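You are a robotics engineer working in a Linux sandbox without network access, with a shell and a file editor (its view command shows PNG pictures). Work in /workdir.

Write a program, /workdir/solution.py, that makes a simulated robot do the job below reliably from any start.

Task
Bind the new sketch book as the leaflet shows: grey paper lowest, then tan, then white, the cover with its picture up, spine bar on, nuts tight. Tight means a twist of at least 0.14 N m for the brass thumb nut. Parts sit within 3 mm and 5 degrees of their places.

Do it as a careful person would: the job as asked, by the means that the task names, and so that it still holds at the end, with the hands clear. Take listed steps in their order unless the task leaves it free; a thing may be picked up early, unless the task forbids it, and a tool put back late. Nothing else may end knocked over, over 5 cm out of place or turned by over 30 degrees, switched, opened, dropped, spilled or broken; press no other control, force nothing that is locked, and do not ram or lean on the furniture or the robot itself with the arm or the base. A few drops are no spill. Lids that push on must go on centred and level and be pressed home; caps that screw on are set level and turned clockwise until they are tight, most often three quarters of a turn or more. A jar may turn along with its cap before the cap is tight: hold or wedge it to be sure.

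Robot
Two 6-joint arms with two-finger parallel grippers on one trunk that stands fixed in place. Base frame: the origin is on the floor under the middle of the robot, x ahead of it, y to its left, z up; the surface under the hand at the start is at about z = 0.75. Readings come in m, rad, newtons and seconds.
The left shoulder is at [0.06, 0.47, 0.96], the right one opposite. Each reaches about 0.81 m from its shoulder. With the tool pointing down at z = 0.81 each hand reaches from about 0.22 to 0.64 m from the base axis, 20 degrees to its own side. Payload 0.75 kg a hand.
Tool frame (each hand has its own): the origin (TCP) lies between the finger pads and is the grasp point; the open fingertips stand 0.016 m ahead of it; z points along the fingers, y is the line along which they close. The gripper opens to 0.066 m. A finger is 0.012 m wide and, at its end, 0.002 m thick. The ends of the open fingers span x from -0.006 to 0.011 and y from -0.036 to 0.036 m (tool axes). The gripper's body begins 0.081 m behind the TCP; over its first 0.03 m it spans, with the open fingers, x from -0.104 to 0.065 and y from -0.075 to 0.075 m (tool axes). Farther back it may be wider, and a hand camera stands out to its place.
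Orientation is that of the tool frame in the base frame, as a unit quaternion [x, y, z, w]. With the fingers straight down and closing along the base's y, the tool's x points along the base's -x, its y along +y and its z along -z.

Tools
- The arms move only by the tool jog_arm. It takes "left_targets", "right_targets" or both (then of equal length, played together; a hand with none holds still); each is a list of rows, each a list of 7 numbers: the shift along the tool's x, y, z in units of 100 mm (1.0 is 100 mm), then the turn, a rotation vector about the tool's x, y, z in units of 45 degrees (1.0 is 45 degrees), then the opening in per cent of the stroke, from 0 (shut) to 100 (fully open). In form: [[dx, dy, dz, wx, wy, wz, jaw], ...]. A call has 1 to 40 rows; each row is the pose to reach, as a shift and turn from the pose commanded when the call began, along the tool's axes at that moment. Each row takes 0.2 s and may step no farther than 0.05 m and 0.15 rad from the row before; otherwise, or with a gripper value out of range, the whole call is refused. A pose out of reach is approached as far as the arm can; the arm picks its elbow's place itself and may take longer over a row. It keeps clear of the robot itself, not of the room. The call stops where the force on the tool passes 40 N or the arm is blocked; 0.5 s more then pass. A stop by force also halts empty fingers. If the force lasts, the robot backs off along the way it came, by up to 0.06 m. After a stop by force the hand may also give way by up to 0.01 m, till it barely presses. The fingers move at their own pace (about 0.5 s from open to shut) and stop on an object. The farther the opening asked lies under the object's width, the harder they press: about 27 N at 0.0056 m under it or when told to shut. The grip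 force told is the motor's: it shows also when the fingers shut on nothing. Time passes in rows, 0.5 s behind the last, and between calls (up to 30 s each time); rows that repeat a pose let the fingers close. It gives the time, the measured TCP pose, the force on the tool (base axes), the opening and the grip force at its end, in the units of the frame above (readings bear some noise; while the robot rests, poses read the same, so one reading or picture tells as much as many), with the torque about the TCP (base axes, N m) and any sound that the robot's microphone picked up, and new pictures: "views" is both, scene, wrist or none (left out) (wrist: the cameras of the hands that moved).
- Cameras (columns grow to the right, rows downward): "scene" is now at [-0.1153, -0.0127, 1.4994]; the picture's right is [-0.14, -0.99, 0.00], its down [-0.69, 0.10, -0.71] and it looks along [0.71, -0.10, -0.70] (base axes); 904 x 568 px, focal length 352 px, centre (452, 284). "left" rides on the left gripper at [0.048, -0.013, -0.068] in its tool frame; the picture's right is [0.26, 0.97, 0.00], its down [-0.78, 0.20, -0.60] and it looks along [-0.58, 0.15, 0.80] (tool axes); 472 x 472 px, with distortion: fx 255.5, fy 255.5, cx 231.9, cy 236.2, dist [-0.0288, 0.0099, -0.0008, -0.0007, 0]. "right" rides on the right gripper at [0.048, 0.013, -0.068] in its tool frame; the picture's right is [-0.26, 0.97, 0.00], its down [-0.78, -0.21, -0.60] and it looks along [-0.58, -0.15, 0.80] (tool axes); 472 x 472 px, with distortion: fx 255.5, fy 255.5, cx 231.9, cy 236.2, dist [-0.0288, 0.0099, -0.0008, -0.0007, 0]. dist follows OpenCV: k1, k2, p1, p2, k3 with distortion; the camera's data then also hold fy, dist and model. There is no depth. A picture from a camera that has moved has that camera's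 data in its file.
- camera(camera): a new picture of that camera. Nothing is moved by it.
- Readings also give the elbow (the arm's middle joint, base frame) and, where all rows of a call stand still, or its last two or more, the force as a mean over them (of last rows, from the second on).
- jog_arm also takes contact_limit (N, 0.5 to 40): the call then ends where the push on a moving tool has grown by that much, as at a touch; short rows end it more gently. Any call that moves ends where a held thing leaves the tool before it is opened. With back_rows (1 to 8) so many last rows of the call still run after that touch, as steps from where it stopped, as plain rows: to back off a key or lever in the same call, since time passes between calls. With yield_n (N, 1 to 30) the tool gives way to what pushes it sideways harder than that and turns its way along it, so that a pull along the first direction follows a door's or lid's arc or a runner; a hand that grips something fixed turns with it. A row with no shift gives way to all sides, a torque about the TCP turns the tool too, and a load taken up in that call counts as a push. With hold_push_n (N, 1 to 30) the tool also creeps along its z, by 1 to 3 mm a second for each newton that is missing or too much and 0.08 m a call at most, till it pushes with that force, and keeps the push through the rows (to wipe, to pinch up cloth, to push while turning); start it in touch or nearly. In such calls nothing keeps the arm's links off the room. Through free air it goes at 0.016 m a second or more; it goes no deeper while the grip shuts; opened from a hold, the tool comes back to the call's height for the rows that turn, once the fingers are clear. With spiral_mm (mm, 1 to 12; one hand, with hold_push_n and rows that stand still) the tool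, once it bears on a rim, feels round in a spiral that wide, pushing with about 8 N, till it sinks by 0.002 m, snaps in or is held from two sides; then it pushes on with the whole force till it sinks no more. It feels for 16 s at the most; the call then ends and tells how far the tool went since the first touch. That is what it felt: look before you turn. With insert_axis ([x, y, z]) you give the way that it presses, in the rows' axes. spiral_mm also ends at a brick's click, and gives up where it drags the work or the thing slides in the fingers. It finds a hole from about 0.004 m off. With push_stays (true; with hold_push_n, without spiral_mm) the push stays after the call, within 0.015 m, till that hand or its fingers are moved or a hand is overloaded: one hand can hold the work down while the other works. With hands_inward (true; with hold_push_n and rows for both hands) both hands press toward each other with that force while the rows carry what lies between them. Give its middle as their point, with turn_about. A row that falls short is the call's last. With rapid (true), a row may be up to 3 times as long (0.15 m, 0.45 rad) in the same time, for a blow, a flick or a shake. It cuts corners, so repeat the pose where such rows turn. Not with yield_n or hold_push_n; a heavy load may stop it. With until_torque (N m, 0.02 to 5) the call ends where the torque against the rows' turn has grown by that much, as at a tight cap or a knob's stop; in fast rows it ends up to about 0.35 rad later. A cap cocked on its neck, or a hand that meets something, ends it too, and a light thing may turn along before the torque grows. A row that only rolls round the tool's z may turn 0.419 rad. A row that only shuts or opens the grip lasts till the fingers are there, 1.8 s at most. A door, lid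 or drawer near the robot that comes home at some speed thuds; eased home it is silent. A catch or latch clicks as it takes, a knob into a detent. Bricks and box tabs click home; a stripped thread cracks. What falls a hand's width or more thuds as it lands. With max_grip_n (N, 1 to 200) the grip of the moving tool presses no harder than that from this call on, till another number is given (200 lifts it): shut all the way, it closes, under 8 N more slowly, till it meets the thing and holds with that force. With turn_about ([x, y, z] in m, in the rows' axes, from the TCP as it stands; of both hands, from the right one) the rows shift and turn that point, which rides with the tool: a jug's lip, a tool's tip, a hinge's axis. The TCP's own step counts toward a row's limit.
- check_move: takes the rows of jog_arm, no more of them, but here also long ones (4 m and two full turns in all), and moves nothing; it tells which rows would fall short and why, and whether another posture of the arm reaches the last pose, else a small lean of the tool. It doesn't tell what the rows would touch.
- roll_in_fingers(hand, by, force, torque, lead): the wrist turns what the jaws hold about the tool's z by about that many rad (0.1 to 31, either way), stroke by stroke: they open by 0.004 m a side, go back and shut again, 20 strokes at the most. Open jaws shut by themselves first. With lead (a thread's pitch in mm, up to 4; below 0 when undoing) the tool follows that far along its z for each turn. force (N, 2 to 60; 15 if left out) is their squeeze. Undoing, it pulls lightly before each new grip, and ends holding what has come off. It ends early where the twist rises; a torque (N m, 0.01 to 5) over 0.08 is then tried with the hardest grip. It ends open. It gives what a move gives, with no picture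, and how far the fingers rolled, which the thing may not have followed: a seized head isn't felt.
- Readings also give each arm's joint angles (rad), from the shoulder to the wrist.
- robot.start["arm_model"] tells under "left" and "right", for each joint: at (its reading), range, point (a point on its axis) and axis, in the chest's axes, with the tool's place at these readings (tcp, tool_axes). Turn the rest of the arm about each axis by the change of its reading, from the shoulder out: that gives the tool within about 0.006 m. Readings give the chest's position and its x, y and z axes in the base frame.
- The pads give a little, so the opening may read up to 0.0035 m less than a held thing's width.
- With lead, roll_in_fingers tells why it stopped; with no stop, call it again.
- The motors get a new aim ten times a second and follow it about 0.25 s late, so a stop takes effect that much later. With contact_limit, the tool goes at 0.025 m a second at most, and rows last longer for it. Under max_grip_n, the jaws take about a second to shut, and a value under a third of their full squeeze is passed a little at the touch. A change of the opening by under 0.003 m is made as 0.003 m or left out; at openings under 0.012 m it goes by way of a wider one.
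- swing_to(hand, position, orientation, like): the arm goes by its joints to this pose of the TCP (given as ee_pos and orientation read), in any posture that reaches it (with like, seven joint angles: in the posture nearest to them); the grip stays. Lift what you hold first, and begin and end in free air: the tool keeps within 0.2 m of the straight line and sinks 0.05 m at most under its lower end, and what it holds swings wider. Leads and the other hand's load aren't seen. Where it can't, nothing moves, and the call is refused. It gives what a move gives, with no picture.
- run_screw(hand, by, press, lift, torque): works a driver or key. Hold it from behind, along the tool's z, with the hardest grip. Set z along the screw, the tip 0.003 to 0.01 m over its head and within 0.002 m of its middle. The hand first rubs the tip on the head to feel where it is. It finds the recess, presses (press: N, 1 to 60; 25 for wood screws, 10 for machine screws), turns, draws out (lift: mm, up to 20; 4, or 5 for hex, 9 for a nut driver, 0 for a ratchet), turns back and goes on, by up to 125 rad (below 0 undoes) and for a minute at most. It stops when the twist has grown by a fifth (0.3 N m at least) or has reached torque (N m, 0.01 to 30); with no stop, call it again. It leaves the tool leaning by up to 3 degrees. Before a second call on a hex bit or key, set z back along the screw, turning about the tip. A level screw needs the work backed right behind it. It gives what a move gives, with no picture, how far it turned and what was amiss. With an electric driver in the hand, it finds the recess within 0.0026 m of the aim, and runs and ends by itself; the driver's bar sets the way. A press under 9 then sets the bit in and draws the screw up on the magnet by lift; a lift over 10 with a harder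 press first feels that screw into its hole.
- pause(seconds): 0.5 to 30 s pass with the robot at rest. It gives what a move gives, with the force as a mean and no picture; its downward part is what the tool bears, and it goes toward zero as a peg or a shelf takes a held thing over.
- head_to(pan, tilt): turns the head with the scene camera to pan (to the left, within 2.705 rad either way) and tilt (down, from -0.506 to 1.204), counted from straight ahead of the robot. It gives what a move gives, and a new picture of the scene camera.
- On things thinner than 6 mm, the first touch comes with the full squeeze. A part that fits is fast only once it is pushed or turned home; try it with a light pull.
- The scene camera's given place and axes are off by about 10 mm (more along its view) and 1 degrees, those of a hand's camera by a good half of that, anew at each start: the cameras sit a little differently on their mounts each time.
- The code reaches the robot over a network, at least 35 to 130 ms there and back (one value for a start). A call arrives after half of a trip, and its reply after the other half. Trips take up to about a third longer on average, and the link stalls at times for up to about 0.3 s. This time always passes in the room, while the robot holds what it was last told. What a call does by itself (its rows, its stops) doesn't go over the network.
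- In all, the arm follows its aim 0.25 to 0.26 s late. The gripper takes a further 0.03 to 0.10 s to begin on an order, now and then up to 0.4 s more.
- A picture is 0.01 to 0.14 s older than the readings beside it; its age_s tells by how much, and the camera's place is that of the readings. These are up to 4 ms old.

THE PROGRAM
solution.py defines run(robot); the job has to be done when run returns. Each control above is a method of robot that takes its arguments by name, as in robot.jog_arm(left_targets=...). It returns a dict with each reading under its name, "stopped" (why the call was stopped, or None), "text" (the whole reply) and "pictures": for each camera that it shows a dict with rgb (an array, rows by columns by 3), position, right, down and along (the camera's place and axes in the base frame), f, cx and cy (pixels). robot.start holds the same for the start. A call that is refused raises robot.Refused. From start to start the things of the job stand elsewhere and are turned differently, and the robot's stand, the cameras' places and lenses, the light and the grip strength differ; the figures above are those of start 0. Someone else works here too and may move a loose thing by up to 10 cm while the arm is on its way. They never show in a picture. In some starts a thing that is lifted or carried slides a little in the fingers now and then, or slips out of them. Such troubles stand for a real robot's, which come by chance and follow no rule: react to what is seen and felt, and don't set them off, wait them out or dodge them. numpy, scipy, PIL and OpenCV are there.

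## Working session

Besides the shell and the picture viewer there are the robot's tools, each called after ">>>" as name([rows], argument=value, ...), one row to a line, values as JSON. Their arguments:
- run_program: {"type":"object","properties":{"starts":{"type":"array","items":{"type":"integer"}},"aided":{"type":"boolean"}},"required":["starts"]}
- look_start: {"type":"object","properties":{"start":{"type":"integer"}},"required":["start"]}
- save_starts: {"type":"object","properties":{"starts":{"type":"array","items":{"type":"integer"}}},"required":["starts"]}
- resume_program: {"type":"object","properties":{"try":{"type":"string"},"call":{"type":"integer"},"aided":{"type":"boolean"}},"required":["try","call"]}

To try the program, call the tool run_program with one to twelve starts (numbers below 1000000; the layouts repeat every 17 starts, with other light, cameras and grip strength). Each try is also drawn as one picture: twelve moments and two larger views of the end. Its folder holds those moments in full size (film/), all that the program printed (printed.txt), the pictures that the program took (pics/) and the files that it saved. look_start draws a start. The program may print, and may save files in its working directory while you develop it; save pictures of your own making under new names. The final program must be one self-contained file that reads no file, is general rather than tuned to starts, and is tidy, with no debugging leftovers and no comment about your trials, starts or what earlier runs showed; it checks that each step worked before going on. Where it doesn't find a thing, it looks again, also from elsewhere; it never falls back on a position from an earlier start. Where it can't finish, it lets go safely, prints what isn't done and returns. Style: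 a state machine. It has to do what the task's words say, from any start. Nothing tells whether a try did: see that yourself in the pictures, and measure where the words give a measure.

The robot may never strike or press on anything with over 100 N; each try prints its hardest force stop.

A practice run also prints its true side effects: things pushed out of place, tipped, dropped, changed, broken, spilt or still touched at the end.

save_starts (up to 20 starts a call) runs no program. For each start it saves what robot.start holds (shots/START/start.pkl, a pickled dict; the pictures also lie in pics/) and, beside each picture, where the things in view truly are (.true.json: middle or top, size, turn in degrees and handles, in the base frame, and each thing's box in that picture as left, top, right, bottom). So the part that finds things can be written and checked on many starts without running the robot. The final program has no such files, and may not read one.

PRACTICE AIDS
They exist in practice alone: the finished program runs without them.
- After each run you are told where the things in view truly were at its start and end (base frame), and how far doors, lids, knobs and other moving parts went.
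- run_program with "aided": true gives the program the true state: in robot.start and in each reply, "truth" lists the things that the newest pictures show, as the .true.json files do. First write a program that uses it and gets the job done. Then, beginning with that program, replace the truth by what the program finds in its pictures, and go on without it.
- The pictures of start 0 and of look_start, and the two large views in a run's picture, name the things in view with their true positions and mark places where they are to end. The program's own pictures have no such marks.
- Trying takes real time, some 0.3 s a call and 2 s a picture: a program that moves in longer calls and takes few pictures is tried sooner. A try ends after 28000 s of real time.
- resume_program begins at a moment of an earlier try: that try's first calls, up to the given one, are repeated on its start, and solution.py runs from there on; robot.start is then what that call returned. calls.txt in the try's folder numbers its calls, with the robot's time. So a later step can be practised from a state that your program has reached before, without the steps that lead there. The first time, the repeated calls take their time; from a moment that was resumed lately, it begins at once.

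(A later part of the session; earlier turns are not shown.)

```bash
cd /workdir; cat src/a_geo.py src/c_vision.py
```

```text
import functools
import itertools
import math
from dataclasses import dataclass, field

import cv2
import numpy as np
from scipy.spatial import ConvexHull
from scipy.spatial.transform import Rotation

# ---------------------------------------------------------------- geometry
# Poses are 4 x 4 matrices. A twist is [shift, rotation vector].

X, Y, Z = np.eye(3)
DEG = math.pi / 180
inv = np.linalg.inv
norm = np.linalg.norm


def pose(p=(0, 0, 0), R=np.eye(3)):
    T = np.eye(4)
    T[:3, :3], T[:3, 3] = R, p
    return T


def rot(v):
    return Rotation.from_rotvec(np.array(v, float)).as_matrix()


def rotvec(R):
    return Rotation.from_matrix(R[:3, :3]).as_rotvec()


def turned(axis, degrees):
    return pose(R=rot(np.asarray(axis) * degrees * DEG))


def shifted(x=0.0, y=0.0, z=0.0):
    return pose((x, y, z))


def from_twist(v):
    return pose(v[:3], rot(v[3:]))


def to_twist(T):
    return np.r_[T[:3, 3], rotvec(T)]


def apply(T, points):
    return np.asarray(points) @ T[:3, :3].T + T[:3, 3]


def unit(v):
    return v / (norm(v, axis=-1, keepdims=True) + 1e-12)


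def upright(R):
    """The rotation nearest to a matrix."""
    U, _, V = np.linalg.svd(R)
    return U @ V


def heading(T):
    """Degrees by which a pose is turned about the vertical."""
    return math.atan2(T[1, 0], T[0, 0]) / DEG


def lean(T):
    """Degrees between a pose's z and the vertical."""
    return math.acos(np.clip(T[2, 2], -1, 1)) / DEG


def level(T, z=None):
    """A pose without its lean."""
    return shifted(T[0, 3], T[1, 3], T[2, 3] if z is None else z) @ turned(Z, heading(T))


def spread(shift, degrees):
    """Standard deviations of a twist, as the columns of a matrix."""
    sigma = np.r_[np.ones(3) * shift, np.ones(3) * degrees * DEG]
    return np.diag(sigma)[:, sigma > 0]


def adjoint(T):
    """Carries a twist from the frame T into the frame that T is given in."""
    A = np.zeros((6, 6))
    A[:3, :3] = A[3:, 3:] = T[:3, :3]
    A[:3, 3:] = np.cross(T[:3, 3], T[:3, :3].T).T
    return A


# ------------------------------------------------------------------ vision
# Things are found by fitting the edges of their models to a picture.

OPPONENT = np.array([[1 / 3, 1 / 3, 1 / 3], [2.0, -2.0, 0], [0.6, 0.6, -1.2]], np.float32)
SHADING = np.array([45, 8, 8])      # how much of a step in these three may be due to light alone


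@dataclass
class Solid:
    """A box, or a cylinder along its z, with round holes along its z."""
    place: np.ndarray
    size: tuple
    colour: tuple
    round: bool = False
    holes: tuple = ()

    def at(self, T):
        return Solid(T @ self.place, self.size, self.colour, self.round, self.holes)

    def hit(self, rays):
        """Depth at which rays from the origin meet the solid, and the face's normal."""
        R, half = self.place[:3, :3], np.array(self.size) / 2
        eye, d = -self.place[:3, 3] @ R, rays @ R + 1e-12
        a, b = (-half - eye) / d, (half - eye) / d
        enter, leave = np.minimum(a, b), np.maximum(a, b)
        if self.round:
            dd, de = (d[:, :2] ** 2).sum(1), d[:, :2] @ eye[:2]
            square = de ** 2 - dd * (eye[:2] @ eye[:2] - half[0] ** 2)
            root = np.sqrt(np.abs(square)) * np.sign(square)
            enter[:, :2], leave[:, :2] = ((-de - root) / dd)[:, None], ((-de + root) / dd)[:, None]
        depth = enter.max(1)
        depth[(depth > leave.min(1)) | (depth < 0)] = np.inf
        return depth, R.T[enter.argmax(1)]

    def distance(self, points):
        """How far points lie outside the solid's box."""
        beyond = np.abs(apply(inv(self.place), points)) - np.array(self.size) / 2
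        return norm(np.maximum(beyond, 0), axis=1) + np.minimum(beyond.max(1), 0)

    def lowest(self):
        """The height of a cylinder's lowest point."""
        return self.place[2, 3] - (self.size[0] * norm(self.place[2, :2]) + self.size[2] * abs(self.place[2, 2])) / 2

    def outline(self, eye, step=0.0007):
        """Points along the edges that an eye may see, their directions, and which are rims of holes."""
        half = np.array(self.size) / 2
        eye = apply(inv(self.place), eye)
        lines, rings = [], [(x, y, math.copysign(half[2], eye[2]), r, True) for x, y, r in self.holes]
        if self.round:
            rings += [(0, 0, z, half[0], False) for z in (-half[2], half[2])]
            wide = math.acos(min(1, half[0] / (norm(eye[:2]) + 1e-9)))
            for a in math.atan2(eye[1], eye[0]) + np.array([-wide, wide]):
                lines.append((half * [math.cos(a), math.sin(a), 0], 2))
        else:
            for k in range(3):
                for signs in ((1, 1), (1, -1), (-1, 1), (-1, -1)):
                    middle = half * np.insert(signs, k, 0)
                    if ((eye - middle) * middle > 0).any():
                        lines.append((middle, k))
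        points, ways, rims = [], [], []
        for middle, k in lines:
            s = np.arange(step - half[k], half[k], step)
            points.append(middle + s[:, None] * np.eye(3)[k])
            ways.append(np.tile(np.eye(3)[k] * step, (len(s), 1)))
            rims.append(np.zeros(len(s), bool))
        for x, y, z, r, rim in rings:
            a = np.arange(0, 2 * math.pi, step / r)
            points.append(np.c_[x + r * np.cos(a), y + r * np.sin(a), 0 * a + z])
            ways.append(np.c_[-np.sin(a), np.cos(a), 0 * a] * step)
            rims.append(np.full(len(a), rim))
        if not points:
            return np.zeros((0, 3)), np.zeros((0, 3)), np.zeros(0, bool)
        return apply(self.place, np.vstack(points)), np.vstack(ways) @ self.place[:3, :3].T, np.concatenate(rims)


def block(x, y, z, colour):
    """An upright box between pairs of limits."""
    limits = np.array([x, y, z], float)
    return Solid(pose(limits.mean(1)), tuple(np.abs(limits[:, 1] - limits[:, 0])), colour)


def placed(T, solids):
    return [s.at(T) for s in solids]


def cast(solids, rays, up):
    """Depth, colour and light for rays from the origin. Side faces get less light."""
    depth, light = np.full(len(rays), np.inf), np.ones(len(rays))
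    colour = np.full((len(rays), 3), np.nan)
    for solid in solids:
        d, normal = solid.hit(rays)
        near = d < depth
        depth[near], colour[near], light[near] = d[near], solid.colour, 0.8 + 0.2 * np.abs(normal[near] @ up)
    return depth, colour, light


def ground(solids, places):
    """The height of the highest solid at each place (x, y); -inf where there is none."""
    places = np.reshape(places, (-1, 2))
    rays = np.c_[places / 1000, np.full(len(places), -1.0)]
    return 1000 - cast(placed(shifted(z=-1000), solids), rays, Z)[0]


class View:
    """A picture with its lens and the camera's pose. `mask` marks what the hand's own fingers hide."""

    def __init__(self, picture):
        self.rgb = np.asarray(picture["rgb"])
        self.focal = np.array([picture["f"], picture.get("fy", picture["f"])])
        self.centre = np.array([picture["cx"], picture["cy"]], float)
        self.dist = np.array(picture.get("dist", np.zeros(5)), float)
        self.pose = pose(picture["position"], upright(np.c_[picture["right"], picture["down"], picture["along"]]))
        self.mask = np.zeros(self.rgb.shape[:2], np.uint8)
        self._blurred = {}

    def project(self, points):
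        z = np.maximum(points[..., 2], 1e-4)
        x, y = points[..., 0] / z, points[..., 1] / z
        k1, k2, p1, p2, k3 = self.dist
        r = np.minimum(x * x + y * y, 3)
        g = 1 + r * (k1 + r * (k2 + r * k3))
        return np.stack([x * g + 2 * p1 * x * y + p2 * (r + 2 * x * x),
                         y * g + p1 * (r + 2 * y * y) + 2 * p2 * x * y], -1) * self.focal + self.centre

    def rays(self, pixels):
        pixels = np.asarray(pixels, float)
        rays = np.concatenate([(pixels - self.centre) / self.focal, np.ones(pixels.shape[:-1] + (1,))], -1)
        for _ in range(3):
            rays[..., :2] += (pixels - self.project(rays)) / self.focal
        return rays

    def shows(self, pixels, margin=4):
        limit = np.array(self.mask.shape[::-1]) - 1
        u = np.clip(np.rint(pixels), 0, limit).astype(int)
        return ((pixels > margin) & (pixels < limit - margin)).all(-1) & (self.mask[u[..., 1], u[..., 0]] == 0)

    def colours(self, pixels, blur=0.7):
        """Brightness and two colour differences at pixels."""
        if blur not in self._blurred:
            self._blurred[blur] = cv2.GaussianBlur(self.rgb.astype(np.float32) @ OPPONENT.T, (0, 0), blur)
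        grid = pixels.reshape(len(pixels), -1, 2).astype(np.float32)
        values = cv2.remap(self._blurred[blur], grid, None, cv2.INTER_LINEAR, borderMode=cv2.BORDER_REPLICATE)
        return values.reshape(pixels.shape[:-1] + (3,))


class Edges:
    """The edges that a model at T (in the camera's frame) should show among other solids."""

    def __init__(self, view, T, model, others, spacing, reach=1.5):
        self.view = view
        parts = [solid.outline(inv(T)[:3, 3]) for solid in model]
        points, ways, rims = (np.concatenate(column) for column in zip(*parts))
        owner = np.concatenate([np.full(len(part[0]), k) for k, part in enumerate(parts)])
        seen = apply(T, points)
        pixels = view.project(seen)
        along = view.project(apply(T, points + ways)) - pixels
        inside = view.shows(pixels) & (seen[:, 2] > 0.01)
        dense = np.where(rims | np.array([solid.round for solid in model])[owner], 2.5, 1.0)
        keep = np.flatnonzero(np.diff(np.floor(np.cumsum(norm(along, axis=1) * inside * dense) / spacing), prepend=0))
        seen, pixels, normals = seen[keep], pixels[keep], unit(along[keep]) @ [[0, 1], [-1, 0]]
        rays = np.vstack([seen / seen[:, 2:], view.rays(pixels + reach * normals), view.rays(pixels - reach * normals)])
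        depth, colour, light = cast(placed(T, model) + list(others), rays, view.pose[2, :3])
        colour, light = colour.reshape(3, -1, 3), light.reshape(3, -1, 1)
        contrast = (colour[1] * light[1] - colour[2] * light[2]) @ OPPONENT.T
        contrast = np.nan_to_num(contrast - np.clip(contrast, -SHADING, SHADING)) * ~rims[keep, None]
        good = (depth[:len(keep)] > seen[:, 2] - 0.0005) & ((colour[1] != colour[2]).any(1) | rims[keep])
        self.points, self.normals, self.contrast = points[keep][good], normals[good], contrast[good]
        self.owner, self.rims = owner[keep][good], rims[keep][good]
        self.sure = norm(self.contrast, axis=1)
        self.weight = np.where(self.rims, 1.0, np.clip(self.sure / 40, 0.35, 1))

    def response(self, steps):
        """How far steps in colour across the edges go the way that is expected, if one is."""
        shape = (-1,) + (1,) * (steps.ndim - 2)
        signed, any_way = (steps * unit(self.contrast).reshape(shape + (3,))).sum(-1), 0.7 * norm(steps, axis=-1)
        return np.where(self.sure.reshape(shape) > 12, np.maximum(signed, np.minimum(2 * signed, any_way)), any_way)

    def score(self, T, twists, reach):
        """How well the picture agrees with the model moved by each of many twists."""
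        R = T[:3, :3] @ Rotation.from_rotvec(twists[:, 3:]).as_matrix()
        seen = np.einsum("hij,nj->nhi", R, self.points, optimize=True) + apply(T, twists[:, :3])
        pixels = self.view.project(seen.astype(np.float32))
        side = reach * self.normals[:, None]
        steps = self.view.colours(pixels + side, reach / 2) - self.view.colours(pixels - side, reach / 2)
        agreement = np.clip(self.response(steps) / (20 + 0.5 * self.sure[:, None]), -0.5, 1)
        return self.weight @ (agreement * self.view.shows(pixels, 0)) / self.weight.sum()

    def measure(self, T, reach):
        """Where the picture has each edge, within `reach` pixels across it, and how strongly."""
        pixels = self.view.project(apply(T, self.points))
        offsets = np.arange(-reach - 1, reach + 1.01, 0.5)
        across = pixels[:, None] + offsets[:, None] * self.normals[:, None]
        along = (self.normals @ [[0, 1], [-1, 0]])[:, None] * np.where(self.rims, 0.3, 1.2)[:, None, None]
        profile = sum(self.view.colours(across + k * along) for k in (-1, 0, 1)) / 3
        slope = self.response(profile[:, 2:] - profile[:, :-2])
        a, b, c, offsets = slope[:, :-2], slope[:, 1:-1], slope[:, 2:], offsets[2:-2]
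        merit = np.maximum(b, 0) * (b > a) * (b >= c) * np.exp(-0.5 * (offsets / reach) ** 2)
        best = np.arange(len(pixels)), merit.argmax(1)
        offset = offsets[best[1]] + 0.25 * (a - c)[best] / np.minimum((a - 2 * b + c)[best], -1e-6)
        return pixels + offset[:, None] * self.normals, b[best] * (merit[best] > 0)

    def misfit(self, T, found):
        return ((self.view.project(apply(T, self.points)) - found) * self.normals).sum(1)

    def slopes(self, T):
        """Change of each edge's place across itself for a twist in the model's frame."""
        seen = apply(T, self.points)
        base = self.view.project(seen)
        g = np.stack([((self.view.project(seen + 1e-6 * axis) - base) * self.normals).sum(1) / 1e-6
                      for axis in T[:3, :3].T], 1)
        return np.c_[g, np.cross(self.points, g)]


@dataclass
class Fit:
    place: np.ndarray          # of the model, in the camera's frame
    share: float = 0.0         # of the expected edges that were found
    count: int = 0
    cost: float = 0.0          # squared distance from the guess, in standard deviations
    information: np.ndarray = field(default_factory=lambda: np.zeros((6, 6)))

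    @property
    def merit(self):
        return self.share * min(1.0, self.count / 25) - 0.003 * self.cost


def refine(view, model, others, guess, sigma, z, reaches, spacing):
    """Draws the model's edges onto those of the picture. Its pose is guess @ twist(sigma @ z)."""
    fit = Fit(guess)
    for step, reach in enumerate(reaches):
        T = guess @ from_twist(sigma @ z)
        if step % 2 == 0:
            edges = Edges(view, T, model, others, spacing)
            if len(edges.points) < 8:
                return fit, z
        found, strength = edges.measure(T, reach)
        trust = np.clip((strength - 2) / 8, 0, 1)
        for _ in range(3):
            back = np.eye(6)
            back[:3, :3] = rot(sigma[3:] @ z).T
            misfit, slopes = edges.misfit(T, found), edges.slopes(T)
            weight = trust / (1 + (misfit / (0.4 * reach)) ** 2) ** 2
            J = slopes @ back @ sigma
            z = z - np.linalg.solve(J.T @ (J * weight[:, None]) + np.eye(len(z)), J.T @ (weight * misfit) + z)
            T = guess @ from_twist(sigma @ z)
        good = trust * (np.abs(edges.misfit(T, found)) < 0.9)
        fit = Fit(T, np.average(good, weights=edges.weight), int(good.sum()), z @ z, slopes.T @ (slopes * weight[:, None]))
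    return fit, z


def distinct(z, count, apart):
    """The first few of ranked hypotheses that differ from each other."""
    chosen = []
    while len(z) and len(chosen) < count:
        chosen.append(z[0])
        z = z[norm((z - z[0]) @ apart.T, axis=1) > 1]
    return np.array(chosen)


def locate(view, model, others, guess, sigma, samples=1500, spacing=5):
    """Finds a model near a guess of its pose in the camera's frame; sigma spans the doubt about it."""
    rng = np.random.default_rng(0)
    best = np.zeros((1, sigma.shape[1]))
    starts = list(best)
    if samples:
        z = 1.2 * rng.normal(size=(samples, sigma.shape[1]))
        for reach, scatter in ((6, 0.3), (4, 0.15), (3, 0.08), (2, 0.0)):
            T = guess @ from_twist(sigma @ best[0] * (reach < 4))
            edges = Edges(view, T, model, others, 3 * spacing, min(reach, 3))
            if len(edges.points) < 5:
                break
            score = edges.score(guess, z @ sigma.T, reach) - 0.003 * (z * z).sum(1)
            pixels = np.linalg.qr(edges.slopes(T) @ sigma / math.sqrt(len(edges.points)), mode="r")
            best = distinct(z[np.argsort(-score)], max(10, samples // 200) if scatter else 4, pixels / max(reach, 3))
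            z = np.vstack([best, best[rng.integers(len(best), size=samples // 2)]
                           + scatter * rng.normal(size=(samples // 2, sigma.shape[1]))])
        starts += list(best[:4])
    trials = [refine(view, model, others, guess, sigma, z, (5, 4, 3, 2), 2 * spacing) for z in starts]
    z = max(trials, key=lambda trial: trial[0].merit)[1]
    return refine(view, model, others, guess, sigma, z, (3, 2, 2, 2), spacing)[0]


def find(view, model, scenery, guess, sigma, samples=600, spacing=5):
    """As locate, with all poses in the frame that the camera's pose is given in."""
    back = inv(view.pose)
    fit = locate(view, model, placed(back, scenery), back @ guess, sigma, samples, spacing)
    fit.place = view.pose @ fit.place
    return fit
```

```bash
cd /workdir; cat src/d_model.py src/e_hand.py
```

```text
# ------------------------------------------------------------------ the kit
# The board's frame: origin on the board's top under the middle of the jig,
# x away from the robot, y towards the posts, z up.

WOOD, BEECH, WALNUT = (165, 148, 112), (160, 122, 88), (120, 82, 65)
DARK, BRASS, RUBBER = (50, 50, 56), (150, 115, 30), (45, 45, 45)

TABLE_Z, BACK_Z, WALL_Z, TIP_Z = -0.012, 0.027, 0.0315, 0.060
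POST_X, POST_Y, POST_R, HOLE_R = (-0.047, 0.0, 0.047), 0.081, 0.0024, 0.0033
RACK_X, RACK_Z, SLOTS_Y = -0.010, 0.005, (-0.205, -0.250, -0.2935, -0.340)
RACK_PLAY = spread([0.002, 0.002, 0.003], [1, 0.7, 0.7])

BOARD = [
    block((-0.170, 0.350), (-0.385, 0.315), (TABLE_Z, 0), WOOD),
    block((-0.0762, 0.0762), (-0.0494, 0.1033), (0, 0.024), BEECH),
    block((-0.0763, 0.0763), (0.0955, 0.1037), (0.024, WALL_Z), BEECH),
    *(block((s * 0.0685, s * 0.0763), (-0.048, 0.1037), (0.024, WALL_Z), BEECH) for s in (-1, 1)),
    *(block((x - 0.005, x + 0.005), (0.150, 0.200), (0, 0.010), BEECH) for x in (-0.034, 0.014)),
]
TABLE = block((-0.20, 0.60), (-1.2, 0.6), (-0.04, TABLE_Z), (155, 162, 165))
LEAFLET = Solid(shifted(0.155, -0.035) @ turned(Y, 23.5) @ shifted(0.001, 0, 0.145), (0.002, 0.42, 0.29), (195, 195, 198))
SURROUNDINGS = [
    TABLE, LEAFLET,
    *(block((x - 0.0067, x + 0.0067), (-0.3535, -0.1915), (0, 0.031), WALNUT) for x in (-0.0335, 0.0135)),
    # the jig's inner faces lie in shadow
    block((-0.0684, 0.0684), (0.0952, 0.0954), (0.024, WALL_Z), DARK),
    *(block((s * 0.0682, s * 0.0684), (-0.048, 0.0954), (0.024, WALL_Z), DARK) for s in (-1, 1)),
    block((-0.0684, 0.0684), (-0.048, 0.0954), (0.024, 0.0242), DARK),
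]
BACK_COVER = block((-0.0675, 0.0675), (-0.095, 0.095), (0.024, BACK_Z), DARK)


def posts(low, high, places=POST_X):
    return [Solid(shifted(x, POST_Y, (low + high) / 2), (2 * POST_R, 2 * POST_R, high - low), BRASS, True)
            for x in places]


@dataclass
class Part:
    """A flat part with three holes. Its frame: origin under the middle hole, z up, x along the holes."""
    name: str
    size: tuple
    colour: tuple
    hole_y: float              # of the holes, from the part's middle

    @property
    def solid(self):
        holes = tuple((x, self.hole_y, HOLE_R) for x in POST_X)
        return Solid(shifted(0, -self.hole_y, self.size[2] / 2), self.size, self.colour, holes=holes)

    def in_rack(self, slot_y):
        above_foot = self.size[1] / 2 - self.hole_y
        return shifted(RACK_X, slot_y - self.size[2] / 2, RACK_Z + above_foot) @ turned(X, -90)


GREY = Part("grey paper", (0.131, 0.186, 0.005), (130, 132, 140), 0.079)
TAN = Part("tan paper", (0.131, 0.186, 0.005), (170, 138, 88), 0.079)
WHITE = Part("white paper", (0.131, 0.186, 0.005), (195, 195, 193), 0.079)
COVER = Part("front cover", (0.135, 0.190, 0.003), DARK, 0.081)
BAR = Part("spine bar", (0.135, 0.024, 0.008), WALNUT, 0.0)
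PICTURE = block((-0.0357, 0.0357), (-0.1435, -0.0434), (0.003, 0.0034), (190, 200, 210))    # in the cover's frame
PLATES = (GREY, TAN, WHITE, COVER)
PARTS = (*PLATES, BAR)

# The nut's frame: origin in its middle, z towards its closed top.
NUT = [Solid(shifted(z=0.0021), (0.0198, 0.0198, 0.0076), BRASS, True, ((0, 0, 0.0094),)),
       Solid(shifted(z=-0.00385), (0.0128, 0.0128, 0.0043), BRASS, True, ((0, 0, 0.0028),))]
NUT_RESTS = {0: 0.006, 40: 0.009, 85: 0.010, 180: 0.006}    # how a nut can lie: its lean -> height of its middle


class Finger:
    """One finger in the tool's frame, as a convex solid with three edges that show well."""
    CORNERS = np.array([[0.0092, 0, 0.016], [-0.0006, 0, 0.016], [-0.0189, 0.0049, -0.035],
                        [0.0092, 0.002, 0.016], [0.0149, 0.0139, -0.012], [0.0200, 0.0246, -0.037],
                        [0.0200, 0.0051, -0.037], [-0.0189, 0.0246, -0.035]])
    round, colour = False, RUBBER

    def __init__(self, corners):
        self.corners = corners

    @classmethod
    def pair(cls, width):
        return [cls((cls.CORNERS + [0, width / 2, 0]) * [1, side, 1]) for side in (-1, 1)]

    def at(self, T):
        return Finger(apply(T, self.corners))

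    def hit(self, rays):
        planes = ConvexHull(self.corners).equations
        towards = rays @ planes[:, :3].T + 1e-12
        reach = -planes[:, 3] / towards
        depth = np.where(towards < 0, reach, 0).max(1)
        depth[depth > np.where(towards > 0, reach, np.inf).min(1)] = np.inf
        return depth, np.zeros_like(rays)

    def outline(self, eye, step=0.0005):
        points, ways = [], []
        for a, b in self.corners[[[0, 1], [1, 2], [3, 4]]]:
            s = np.arange(2 * step, norm(b - a) - 2 * step, step)
            points.append(a + s[:, None] * unit(b - a))
            ways.append(np.tile(unit(b - a) * step, (len(s), 1)))
        return np.vstack(points), np.vstack(ways), np.zeros(sum(map(len, points)), bool)


@functools.cache
def hand_skin(width):
    """Points on the outside of the fingers, the camera, the gripper's body and the wrist, in the tool's frame."""
    share = np.linspace(0, 1, 12)[:, None]
    points = [a + share * (b - a) for finger in Finger.pair(width) for a, b in itertools.combinations(finger.corners, 2)]
    for x, y, z in (((-0.03, 0.03), width / 2 + 0.035, (-0.081, -0.037)), ((0.03, 0.065), 0.035, (-0.081, -0.055)),
                    ((-0.104, 0.065), 0.075, (-0.111, -0.081)), ((-0.04, 0.04), 0.04, (-0.24, -0.111))):
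        axes = [np.linspace(low, high, 2 + int((high - low) / 0.012)) for low, high in (x, (-y, y), z)]
        points.append(np.stack(np.meshgrid(*axes), -1).reshape(-1, 3))
    return np.vstack(points)


# ------------------------------------------------------------------ the arms

UPPER_ARM, FOREARM, WRIST = np.array([0.05955, 0, 0.3]), 0.3, 0.1998
LOW = np.array([-3.0, -1.78, 0.06, -3.0, -1.80, -3.0])
HIGH = np.array([3.0, 1.20, 3.05, 3.0, 2.15, 3.0])
ADAPTATION = np.array([0.3, 0.5, 0.5, 0.2, 0.2, 0.2])
REACH = 0.588      # from the shoulder to the wrist, short of the stretched arm
STROKE = 0.066
DOWN = turned(Y, 180)
WRIST_DOWN = np.array([0, 0, 1.5, 0, 1.5, 0])            # the posture for work from above
WRIST_UP = np.array([0.8, 0, 2.5, 1.0, -0.6, -0.6])      # the right arm's posture with a plate


class Trouble(Exception):
    """A step didn't work."""


def forward(q):
    """The tool's pose from the shoulder."""
    upper = rot(Z * q[0]) @ rot(Y * q[1])
    fore = upper @ rot(Y * q[2])
    R = fore @ rot(Z * q[3]) @ rot(Y * q[4]) @ rot(Z * q[5])
    return pose(upper @ UPPER_ARM + fore[:, 2] * FOREARM + R[:, 2] * WRIST, R)


def backward(T, near):
    """The joint angles for a pose from the shoulder, elbow up, or None."""
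    w = T[:3, 3] - T[:3, 2] * WRIST
    upper, kink = norm(UPPER_ARM), math.atan2(UPPER_ARM[0], UPPER_ARM[2])
    cosine = (w @ w - upper ** 2 - FOREARM ** 2) / (2 * upper * FOREARM)
    if abs(cosine) > 0.995:
        return None
    bend = math.acos(cosine)
    waist = math.atan2(w[1], w[0])
    lift = (math.atan2(norm(w[:2]), w[2]) - kink
            - math.atan2(FOREARM * math.sin(bend), upper + FOREARM * cosine))
    M = (rot(Z * waist) @ rot(Y * (lift + bend + kink))).T @ T[:3, :3]
    both = [np.array([waist, lift, bend + kink, math.atan2(s * M[1, 2], s * M[0, 2]),
                      s * math.acos(np.clip(M[2, 2], -1, 1)), math.atan2(s * M[2, 1], -s * M[2, 0])])
            for s in (1, -1)]
    return min(both, key=lambda q: np.abs(q - near)[:5].sum())


def loads(q):
    """Lever arms of the arm's weight at the shoulder, the elbow and the wrist."""
    wrist = forward(q)[:2, 2] @ [math.cos(q[0]), math.sin(q[0])]
    elbow = 0.3 * math.sin(q[1] + q[2]) + 0.06 * wrist
    return np.array([0.474 * math.sin(q[1] + 0.196) + elbow, elbow, wrist])


def dead_band(q):
    """By how much a resting joint's command exceeds its reading: the middle and half the width."""
    shoulder, elbow, _ = loads(q)
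    return (np.array([0, -0.037 * shoulder - 0.003, -0.017 * elbow, 0, 0, 0]),
            np.array([0.0025, 0.005 + 0.024 * abs(shoulder), 0.003 + 0.008 * abs(elbow), 0.002, 0.003, 0.003]))


def between(A, B, step, turn):
    """Poses along the straight way from A to B, without A."""
    twist = to_twist(inv(A) @ B)
    n = max(1, math.ceil(max(norm(twist[:3]) / step, norm(twist[3:]) / turn)))
    return [A @ from_twist(twist * k / n) for k in range(1, n + 1)]


class Link:
    """The robot with its newest readings."""

    def __init__(self, robot):
        self.robot, self.now = robot, dict(robot.start)

    def call(self, name, **arguments):
        try:
            reply = getattr(self.robot, name)(**arguments)
        except self.robot.Refused as refusal:
            raise Trouble(f"{name} was refused: {refusal}")
        self.now.update(reply)
        return reply

    def view(self, camera):
        return View(self.call("camera", camera=camera)["pictures"][camera])


class Hand:
    """One arm. It is moved in the board's frame and learns its own errors from its camera.

    The errors are a Kalman filter's state: the joints' offsets, their sag, the
    board's place and the camera's seat.
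    """
    JOINTS, SAG, BOARD, SEAT = slice(0, 6), slice(6, 9), slice(9, 15), slice(15, 21)

    def __init__(self, link, side):
        self.link, self.side = link, side
        s = 1 if side == "left" else -1
        self.signs = np.array([-s, 1, 1, -s, 1, -s])
        self.shoulder = shifted(0.06, 0.47 * s, 0.96)
        along, right = np.array([-0.5764, 0.153 * s, 0.8027]), np.array([0.2562 * s, 0.9666, 0])
        self.seat = pose((0.0476, -0.0127 * s, -0.068), upright(np.c_[right, np.cross(along, right), along]))
        self.opening = self.width       # what the fingers are told with every move
        self.forget_command()
        self.start_afresh()

    def start_afresh(self):
        self.board, self.errors = np.eye(4), np.zeros(21)
        self.doubt = np.diag(np.r_[np.array([0.5, 0.7, 0.7, 1.2, 1.2, 3.5, 0.5, 0.5, 0.3]) * DEG,
                                   0.015, 0.015, 0.003, np.array([0.15, 0.15, 1.2]) * DEG,
                                   0.004, 0.004, 0.006, np.full(3, 0.35 * DEG)] ** 2)

    # ---- where it is

    @property
    def angles(self):
        return np.array(self.link.now[self.side + "_joint angles"])[[0, 1, 3, 4, 5, 6]] * self.signs

    @property
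    def width(self):
        return self.link.now[self.side + "_grip_width"]

    @property
    def jaw(self):
        return float(np.clip(self.opening / STROKE * 100, 0, 100))

    def holds(self, width, within=0.003):
        return self.link.now[self.side + "_finger_force"] > 3 and abs(self.width + 0.0007 - width) < min(within, width * 0.6)

    def bent(self, q, errors):
        return errors[self.JOINTS] + np.insert(errors[self.SAG] * loads(q), [0, 2, 3], 0)

    def root(self, errors):
        return inv(self.board @ from_twist(errors[self.BOARD])) @ self.shoulder

    def tool_at(self, q, errors):
        return self.root(errors) @ forward(q + self.bent(q, errors))

    @property
    def tool(self):
        return self.tool_at(self.angles, self.errors)

    @property
    def mount(self):
        return self.seat @ from_twist(self.errors[self.SEAT])

    @property
    def camera(self):
        return self.tool @ self.mount

    def solve(self, T, near=WRIST_DOWN, roll=None):
        """The readings at which the tool truly has the pose T (but for its roll, if given), or None."""
        q = backward(inv(self.root(self.errors)) @ T, near)
        if q is None:
            return None
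        q = q - self.bent(q, self.errors)
        q[5] = (q[5] + math.pi) % (2 * math.pi) - math.pi if roll is None else roll
        return q if (q > LOW).all() and (q < HIGH).all() else None

    def stretch(self, T):
        """How far the wrist is from the shoulder with the tool at T."""
        return norm(T[:3, 3] - T[:3, 2] * WRIST - self.root(self.errors)[:3, 3])

    def within_reach(self, T):
        """The pose T, leaning back towards the shoulder as far as the arm needs."""
        axis = unit(np.cross(T[:3, 3] - self.root(self.errors)[:3, 3], Z))
        leaning = (pose(T[:3, 3], rot(axis * degrees * DEG) @ T[:3, :3]) for degrees in range(45))
        return next((U for U in leaning if self.stretch(U) < REACH), T)

    def outwards(self, place):
        """The heading from the shoulder to a place, in degrees."""
        x, y = place[:2] - self.root(self.errors)[:2, 3]
        return math.atan2(y, x) / DEG

    def fits(self, T, obstacles, width, room=0.0015):
        """Whether the arm reaches T from above and the hand has room there."""
        if self.stretch(T) > REACH or self.solve(T) is None:
            return False
        points = apply(T, hand_skin(width))
        return all(solid.distance(points).min() > room for solid in obstacles)

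    # ---- what it sees

    def look(self):
        view = self.link.view(self.side)
        view.pose = self.camera
        for finger in placed(inv(self.mount), Finger.pair(self.width)):
            corners = finger.corners[:, :2] / np.maximum(finger.corners[:, 2:], 0.004) * view.focal + view.centre
            tip = corners[:2].mean(0)
            outline = np.vstack([corners, tip + 4 * (corners[[2, 5]] - tip)])
            cv2.fillConvexPoly(view.mask, cv2.convexHull(outline.astype(np.int32)), 1)
        view.mask = cv2.dilate(view.mask, np.ones((9, 9), np.uint8))
        return view

    def _slopes(self, predict):
        T = predict(self.errors)
        return T, np.array([to_twist(inv(T) @ predict(self.errors + 1e-5 * e)) / 1e-5 for e in np.eye(21)]).T

    def _learn(self, view, model, others, predict, samples, least):
        """Locates a model whose pose in the camera's frame depends on the errors, and updates these."""
        guess, J = self._slopes(predict)
        noise = spread(0.0003, 0.05) ** 2
        fit = locate(view, model, others, guess, np.linalg.cholesky(2 * J @ self.doubt @ J.T + 5 * noise), samples)
        if fit.share < least or fit.count < 40:
            return None
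        before, information = self.errors.copy(), fit.information @ inv(np.eye(6) + noise @ fit.information)
        for _ in range(2):
            T, J = self._slopes(predict)
            doubt = inv(inv(self.doubt) + J.T @ information @ J)
            miss = to_twist(inv(T) @ fit.place) + J @ (self.errors - before)
            self.errors = before + doubt @ J.T @ information @ miss
        self.doubt = doubt
        return fit

    def learn_seat(self, view, scenery):
        """Finds the camera's seat from the fingers' edges."""
        mask, view.mask = view.mask, np.zeros_like(view.mask)
        fit = self._learn(view, Finger.pair(self.width), placed(inv(view.pose), scenery),
                          lambda errors: inv(self.seat @ from_twist(errors[self.SEAT])), 3000, 0.6)
        view.mask = mask
        return fit is not None

    def learn_place(self, view, model, scenery, samples=600):
        """Finds the hand's true pose from a picture of things whose place on the board is known."""
        q, camera, doubt = self.angles, view.pose, self.doubt.copy()

        def predict(errors):
            return inv(self.tool_at(q, errors) @ self.seat @ from_twist(errors[self.SEAT])) @ camera

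        for samples, least in ((samples, 0.4), (4000, 0.55)):
            fit = self._learn(view, placed(inv(camera), model), placed(inv(camera), scenery), predict, samples, least)
            if fit:
                view.pose = camera @ inv(fit.place)
                return True
            self.doubt_board(0.01)
        self.doubt = doubt
        return False

    def doubt_board(self, shift):
        """Allows for the loose board having been pushed."""
        self.doubt[self.BOARD, self.BOARD] += np.diag([shift, shift, 0, 0, 0, 2 * shift]) ** 2

    # ---- how it moves

    def play(self, commands):
        """Sends joint commands as rows. Returns why the move was stopped, or None."""
        path = [self.command]
        for q in commands:
            for n in itertools.count(1):
                leg = np.linspace(path[-1], q, n + 1)
                steps = np.array([to_twist(inv(forward(a)) @ forward(b)) for a, b in zip(leg, leg[1:])])
                if max(norm(steps[:, :3], axis=1).max() / 0.045, norm(steps[:, 3:], axis=1).max() / 0.135,
                       np.abs(leg[1] - leg[0]).max() / 0.2) <= 1:
                    break
            path += list(leg[1:])
        for first in range(1, len(path), 40):
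            chunk, back = path[first:first + 40], inv(forward(self.command))
            rows = [[*map(float, to_twist(back @ forward(q)) * np.repeat([10, 4 / math.pi], 3)), self.jaw]
                    for q in chunk]
            stopped = self.link.call("jog_arm", **{self.side + "_targets": rows})["stopped"]
            self.doubt[self.JOINTS, self.JOINTS] += np.diag(np.minimum(np.abs(chunk[-1] - self.command), 0.1) * 0.02) ** 2
            self.command = chunk[-1]
            if stopped:
                self.forget_command()
                return stopped
        return None

    def forget_command(self):
        """Reckons the robot's command anew from the readings, after the robot has changed it by itself."""
        self.command = self.angles + dead_band(self.angles)[0]
        self.long_moves = 0
        self.slack = np.zeros((2, 6))      # what each joint needs beyond its dead band, going down and going up

    def drive(self, path):
        """Goes through joint angles, with each command set beyond the joint's friction."""
        travel = np.ptp([self.angles, *path], axis=0)
        self.slack *= np.exp(-travel / 0.3)
        commands, last, lead, way = [], self.angles, self.command - self.angles, np.zeros(6, int)
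        for q in path:
            moves = np.abs(q - last) > 0.0014
            way = np.where(moves, np.sign(q - last), way).astype(int)
            middle, half = dead_band(q)
            lead = np.where(way == 0, lead, middle + way * half + np.where(way > 0, *self.slack[::-1]))
            last = np.where(moves, q, last)
            commands.append(last + lead)
        stopped = self.play(commands)
        if stopped:
            return stopped
        short = (last - self.angles) * (way != 0)
        if np.abs(short).max() > 0.1:
            self.forget_command()
        elif travel.max() > 0.15:
            self.long_moves += 1
            drift = short * max(0.15, 1 / (self.long_moves + 0.3))
            self.command, short = self.command - drift, short - drift
        self.slack = np.clip(self.slack + short * np.where([way < 0, way > 0], ADAPTATION, 0.2), -0.015, 0.015)
        return None

    def plan(self, poses, step):
        path, here = [self.angles], self.tool
        for goal in poses:
            for T in between(here, goal, step, step * 3.3):
                path.append(self.solve(T, path[-1]))
                if path[-1] is None:
                    raise Trouble(f"the {self.side} hand can't reach {np.round(T[:3, 3], 3)}")
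            here = goal
        return path[1:]

    def swing(self, T):
        """Moves the tool straight to T, while the last joint takes the way that its range leaves."""
        here, path, end = self.tool, [self.angles], self.solve(T)
        if end is None:
            raise Trouble(f"the {self.side} hand can't reach {np.round(T[:3, 3], 3)}")
        bend = unit(np.cross(here[:3, 2], T[:3, 2])) * math.acos(np.clip(here[:3, 2] @ T[:3, 2], -1, 1))
        way = T[:3, 3] - here[:3, 3]
        n = math.ceil(max(norm(way) / 0.035, (norm(bend) + abs(end[5] - path[0][5])) / 0.12, 1))
        for s in np.arange(1, n + 1) / n:
            U = pose(here[:3, 3] + s * way, rot(s * bend) @ here[:3, :3])
            q = self.solve(U, WRIST_DOWN, (1 - s) * path[0][5] + s * end[5])
            path += [] if q is None else [q]
        self.go(path[1:])

    def go(self, path):
        stopped = self.drive(path)
        if stopped:
            raise Trouble(f"the {self.side} arm was stopped: {stopped}")

    def move(self, *poses, step=0.035):
        """Moves the tool along straight lines through poses."""
        self.go(self.plan(poses, step))

    def settle(self, T, within=0.001, tries=3):
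        """Corrects the pose until the tool is at T."""
        for _ in range(tries):
            miss = to_twist(inv(self.tool) @ T)
            if norm(miss[:3]) < within and norm(miss[3:]) < 8 * within:
                return
            self.move(T, step=0.01)

    def lower(self, T, within, tries=4):
        """Comes down to T and corrects the pose sideways, but never upwards."""
        for _ in range(tries):
            self.move(shifted(z=np.clip(self.tool[2, 3] - T[2, 3], -0.002, 0)) @ T, step=0.008)
            miss = (self.tool - T)[:3, 3]
            if norm(miss[:2]) < within and -0.004 < miss[2] < 0.002:
                return

    def bear_down(self):
        """Lets the shoulder press down lightly, so that the hand doesn't creep upwards."""
        command = self.command.copy()
        command[1] = self.angles[1] + sum(dead_band(self.angles))[1] + 0.006
        self.play([command])

    def roll(self, angle, step=0.4, **options):
        """Turns the last joint alone. Returns why that was stopped, or None."""
        n = math.ceil(abs(angle) / step)
        rows = [[0, 0, 0, 0, 0, float(angle * k / n * 4 / math.pi), self.jaw] for k in range(1, n + 1)]
        stopped = self.link.call("jog_arm", **{self.side + "_targets": rows}, **options)["stopped"]
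        self.command = self.command + [0, 0, 0, 0, 0, angle]
        if stopped:
            self.forget_command()
        return stopped

    def grip(self, opening, rows=3):
        self.opening = opening
        self.play([self.command] * rows)
```

```bash
cd /workdir; cat src/f_search.py src/g_bench.py
```

```text
# ------------------------------------------------------------------ searching

class Plan:
    """The work area as a picture shows it, redrawn from above at some height over whatever lies there."""
    CELL = 0.003
    PLACES = np.stack(np.meshgrid(np.arange(-0.21, 0.30, CELL), np.arange(-0.15, 0.52, CELL), indexing="ij"), -1)

    def __init__(self, view, scenery, height):
        z = np.maximum(ground([solid for solid in scenery if solid is not LEAFLET], self.PLACES), TABLE_Z)
        self.points = np.dstack([self.PLACES, z.reshape(self.PLACES.shape[:2]) + height])
        seen = apply(inv(view.pose), self.points)
        pixels = view.project(seen)
        self.shown = view.shows(pixels) & (seen[..., 2] > 0.02)
        depth, behind, _ = cast(placed(inv(view.pose), scenery), seen[self.shown], Z)
        rgb = view.colours(pixels, 1.0) @ inv(OPPONENT.T)
        wood = rgb[self.shown][(behind == WOOD).all(1)]
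        self.shown[self.shown] = depth > 1
        self.rgb = rgb * (WOOD / np.median(wood, 0) if len(wood) > 100 else 1)

    def tint(self, weights, low, high):
        """From 0 to 1 as a mix of red, green and blue grows from low to high, whatever the brightness."""
        return np.clip((self.rgb @ weights / (self.rgb.sum(2) + 15) - low) / (high - low), 0, 1) * self.shown

    def match(self, likeness, length, width, degrees=0):
        """How well a patch of this size, with nothing alike around it, fits at each cell."""
        reach = np.arange(-30, 31) * self.CELL
        local = np.stack(np.meshgrid(reach, reach, indexing="ij"), -1) @ turned(Z, degrees)[:2, :2]
        beyond = (np.abs(local) - [length / 2, width / 2]).max(2)
        inside, around = beyond < 0, (beyond > 0.006) & (beyond < 0.015)
        return cv2.filter2D(likeness, -1, inside / inside.sum() - around / around.sum(), borderType=cv2.BORDER_CONSTANT)


def spot_nuts(view, scenery):
    """Where a picture shows brass things of a nut's size."""
    plan = Plan(view, scenery, 0.007)
    brass = plan.tint([0, 1, -1], 0.11, 0.19)
    count, labels = cv2.connectedComponents((plan.match(brass, 0.016, 0.016) > 0.55).astype(np.uint8))
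    spots = [plan.points[labels == k].mean(0) for k in range(1, count)]
    return [np.average(plan.points, (0, 1), (brass * (norm(plan.PLACES - p[:2], axis=2) < 0.018))[..., None].repeat(3, 2))
            for p in spots]


def spot_bar(view, scenery):
    """The bar's pose as a picture shows it, or None."""
    plan = Plan(view, scenery, 0.008)
    on_jig = np.abs(plan.points[..., 2] - 0.0375) < 0.0125
    walnut = plan.tint([1, -1, 0], 0.055, 0.09) * (plan.rgb.sum(2) < 0.8 * sum(WOOD)) * ~on_jig
    ways = range(-90, 90, 6)
    scores = np.array([plan.match(walnut, *BAR.size[:2], degrees) for degrees in ways])
    way, *cell = np.unravel_index(scores.argmax(), scores.shape)
    if scores.max() < 0.4:
        return None
    guess = shifted(*plan.PLACES[tuple(cell)]) @ turned(Z, ways[way])
    under = ground(scenery, apply(guess, np.outer(np.linspace(-0.06, 0.06, 25), X))[:, :2]).max()
    fit = find(view, [BAR.solid], scenery, shifted(z=under) @ guess, spread([0.008, 0.005, 0.002], [1, 2, 3]), 2000)
    return fit.place if fit.share > 0.5 else None


def find_nut(view, scenery, guess, doubt=0.002, degrees=0, samples=0):
    """Fits a nut that may have shifted and turned on what it lies on."""
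    sigma = adjoint(pose(R=guess[:3, :3].T)) @ spread([doubt, doubt, 0.0007], [0, 0, degrees])
    return find(view, NUT, scenery, guess, sigma, samples, 3)


def shows_hole(view, T):
    """Whether the underside of a nut at T is dark in its middle."""
    a = np.arange(0, 2 * math.pi, 0.5)
    middle, ring = (view.colours(view.project(apply(inv(view.pose) @ T, np.c_[r * np.cos(a), r * np.sin(a), 0 * a - 0.006])))
                    for r in (0.001, 0.005))
    return np.median(middle[:, 0]) < 0.72 * np.percentile(ring[:, 0], 30)


def resting_nut(sights, scenery):
    """A nut's pose from two sights of it, each a picture and a spot; None where they disagree."""
    eyes = np.array([view.pose[:3, 3] for view, _ in sights])
    rays = unit(np.array([spot for _, spot in sights]) - eyes)
    nearest = eyes + np.linalg.lstsq((rays * [[1], [-1]]).T, eyes[1] - eyes[0], rcond=None)[0][:, None] * rays
    middle = nearest.mean(0)
    floors = ground(scenery, middle[:2] + 0.004 * np.array([[0, 0], [1, 0], [-1, 0], [0, 1], [0, -1]]))
    floor = floors[np.abs(middle[2] - 0.008 - floors).argmin()]
    if norm(nearest[0] - nearest[1]) > 0.005 or abs(middle[2] - 0.008 - floor) > 0.012:
        return None
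    options = []
    for tilt, height in NUT_RESTS.items():
        starts = eyes + rays * (floor + height - eyes[:, 2:]) / rays[:, 2:]
        for way in range(0, 360, 30) if tilt % 180 else [0]:
            fits = [find_nut(view, scenery, shifted(*p) @ turned(Z, way) @ turned(Y, tilt), 0.002, 10 * bool(tilt % 180))
                    for (view, _), p in zip(sights, starts)]
            merit = np.mean([fit.merit for fit in fits]) + 0.03 * (tilt == 0)
            if tilt == 180:
                merit += 0.3 * np.mean([shows_hole(view, fit.place) for (view, _), fit in zip(sights, fits)]) - 0.1
            options.append((merit, pose(np.mean([fit.place[:3, 3] for fit in fits], 0),
                                        upright(sum(fit.place[:3, :3] for fit in fits)))))
    merit, T = max(options, key=lambda option: option[0])
    say('rest', {t: round(max(m for m, U in options if abs(lean(U) - t) < 3), 2) for t in NUT_RESTS}, (T[:3, 3] * 1000).round(1), T[:3, 2].round(2), 'tri', (middle * 1000).round(1))
    return T if merit > 0.45 else None


def read_rack(view, scenery):
    """Which plate stands in which slot, by the colours of their near edges: name -> pose. None if that isn't plain."""
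    colours = []
    for y in SLOTS_Y:
        fit, part = max(((find(view, [part.solid], scenery, part.in_rack(y), RACK_PLAY, 300), part) for part in PLATES),
                        key=lambda pair: pair[0].merit)
        edge = np.linspace([-part.size[0] / 2, -0.16, part.size[2] / 2], [-part.size[0] / 2, -0.04, part.size[2] / 2], 30)
        pixels = view.project(apply(inv(view.pose) @ fit.place, edge))
        if fit.share < 0.3 or view.shows(pixels).sum() < 5:
            return None
        colours.append(np.median(view.colours(pixels)[view.shows(pixels)], 0))
        say('slot', part.name, round(fit.share, 2), colours[-1].round(), view.shows(pixels).sum())
    brightness, _, yellow = np.array(colours).T
    tan = np.argmax(yellow / (brightness + 30))
    cover, grey, white = (slot for slot in np.argsort(brightness) if slot != tan)
    if brightness[white] < 1.15 * brightness[grey] or brightness[grey] < 1.3 * brightness[cover]:
        return None
    return {part.name: part.in_rack(SLOTS_Y[slot]) for part, slot in zip(PLATES, (grey, tan, white, cover))}


def shows_picture(view, cover):
    """Whether the cover at a pose has its light picture on the side that is seen."""
    grid = np.stack(np.meshgrid(np.linspace(-0.025, 0.025, 7), np.linspace(-0.004, 0.004, 3), [0.003]), -1).reshape(-1, 3)
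    picture, margin = (np.median(view.colours(view.project(apply(inv(view.pose) @ cover @ shifted(y=y), grid)))[:, 0])
                       for y in (-0.06, -0.025))
    say('picture', picture, margin)
    return picture > 1.5 * margin


def nut_height(view, scenery, guess):
    """The height of a nut on the post under a guess of its pose; None if that post bears none."""
    fit = find(view, NUT, scenery, guess, spread([0.0007, 0.0007, 0.002], 0), 300, 3)
    a = np.arange(0, 2 * math.pi, 0.3)
    top = apply(inv(view.pose) @ fit.place, np.c_[0.007 * np.cos(a), 0.007 * np.sin(a), 0 * a + 0.006])
    rgb = view.colours(view.project(top)) @ inv(OPPONENT.T)
    brass = np.median(rgb @ [0, 1, -1] / (rgb.sum(1) + 15))
    say('  post', tw(inv(guess) @ fit.place), round(fit.share, 2), round(brass, 3))
    return fit.place[2, 3] if fit.share > 0.4 and brass > 0.12 else None


# ------------------------------------------------------------------ the work

SEATED_Z, ON_TIP_Z = 0.059, 0.0643     # of a nut's middle, when it is right down and when it is just set on


class Bench:
    """What is known of the work: where things are, and how far the book has got."""

    def __init__(self):
        self.book = np.eye(4)      # the back cover's pose
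        self.rack = {}             # plates that stand in the rack: name -> pose
        self.stack = [BACK_COVER]  # the book's parts so far, lowest first, in the book's frame
        self.spots = []            # where loose nuts were last seen
        self.heights = {}          # posts that bear a nut: x -> the nut's height
        self.tight = set()         # posts whose nut is tight
        self.post = None           # the post that is being worked on

    @property
    def part(self):
        """The flat part that comes next; None when all are on."""
        return (*PARTS, None)[len(self.stack) - 1]

    @property
    def stack_z(self):
        return BACK_Z + sum(part.size[2] for part in PARTS[:len(self.stack) - 1])

    @property
    def free_posts(self):
        return [x for x in POST_X if x not in self.heights]

    def on_post(self, x, height):
        return self.book @ shifted(x, POST_Y, height)

    # ---- solids in the book's frame

    def tips(self):
        return posts(max(self.stack_z, TIP_Z - 0.012), TIP_Z - 0.0005, self.free_posts)

    def picture(self):
        """The cover's picture, once the cover lies on the book."""
        return [PICTURE.at(cover.place @ inv(COVER.solid.place)) for cover in self.stack[len(PLATES):len(PLATES) + 1]]

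    def nuts(self):
        """The nuts on the posts that aren't being worked on."""
        return [solid.at(shifted(x, POST_Y, z)) for x, z in self.heights.items() if x != self.post for solid in NUT]

    def surface(self):
        """What shows of the book from above and can't swivel on the posts unseen."""
        return self.stack[-1:] + self.tips() + (self.picture() if self.part else self.nuts())

    # ---- solids in the board's frame

    def rack_solids(self, but=None):
        return [part.solid.at(self.rack[part.name]) for part in PLATES if part.name in self.rack and part is not but]

    def movable(self, but=None):
        book = self.stack + self.picture() + posts(BACK_Z, TIP_Z - 0.001) + self.nuts()
        return placed(self.book, book) + self.rack_solids(but)

    def scenery(self, but=None):
        return BOARD + SURROUNDINGS + self.movable(but)

    def obstacles(self, but=None):
        """The scenery with the loose nuts, but for the one at a place."""
        others = [p for p in self.spots if but is None or norm(p[:2] - but[:2]) > 0.015]
        return self.scenery() + [Solid(pose(p), (0.022, 0.022, 0.022), BRASS, True) for p in others]

    def off_ground(self, T, width, gap=0.002):
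        """The tool's pose T, raised as far as the fingertips need to stay off what is under them."""
        tips = apply(T, np.vstack([finger.corners[:2] for w in (width, 0.02) for finger in Finger.pair(w)]))
        return shifted(z=max(0, (ground(self.scenery(), tips[:, :2]) + gap - tips[:, 2]).max())) @ T

    # ---- measuring; `extra` are further solids in the picture

    def bearings(self, hand, samples=600, extra=(), landmarks=()):
        """A picture from a hand, which also corrects the hand's idea of where it is."""
        view = hand.look()
        view.placed = hand.learn_place(view, BOARD + placed(self.book, self.surface()) + list(landmarks),
                                       SURROUNDINGS + self.movable() + list(extra), samples)
        say('   not placed') if not view.placed else None
        return view

    def find_book(self, view, extra=(), play=1.0):
        """Measures the book's pose by its top and its posts. But for some play, the jig lets it slide along y only."""
        others = BOARD + SURROUNDINGS + self.rack_solids() + placed(self.book, self.stack[:-1]) + list(extra)
        fits = []
        for doubt, samples in ((0.002, 600), (0.015, 3000)):
            sigma = adjoint(shifted(0, POST_Y)) @ spread([0.001 * play, doubt, 0], [0, 0, 0.5 * play])
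            fits.append(find(view, self.surface(), others, self.book, sigma, samples))
            if fits[-1].share > 0.6:
                break
        fit = max(fits, key=lambda fit: fit.merit)
        if fit.share > 0.3:
            self.book = fit.place
        say('book', tw(self.book), round(fit.share, 2))

    def find_posts(self, view, extra=()):
        """Refines the book's pose by the tips of its posts."""
        others = BOARD + SURROUNDINGS + placed(self.book, self.stack) + list(extra)
        sigma = adjoint(shifted(0, POST_Y)) @ spread([0.0007, 0.001, 0], [0, 0, 0.4])
        fit = find(view, self.tips(), others, self.book, sigma, 300, 3)
        if fit.share > 0.4:
            self.book = fit.place
        say('posts', tw(self.book), round(fit.share, 2))
```

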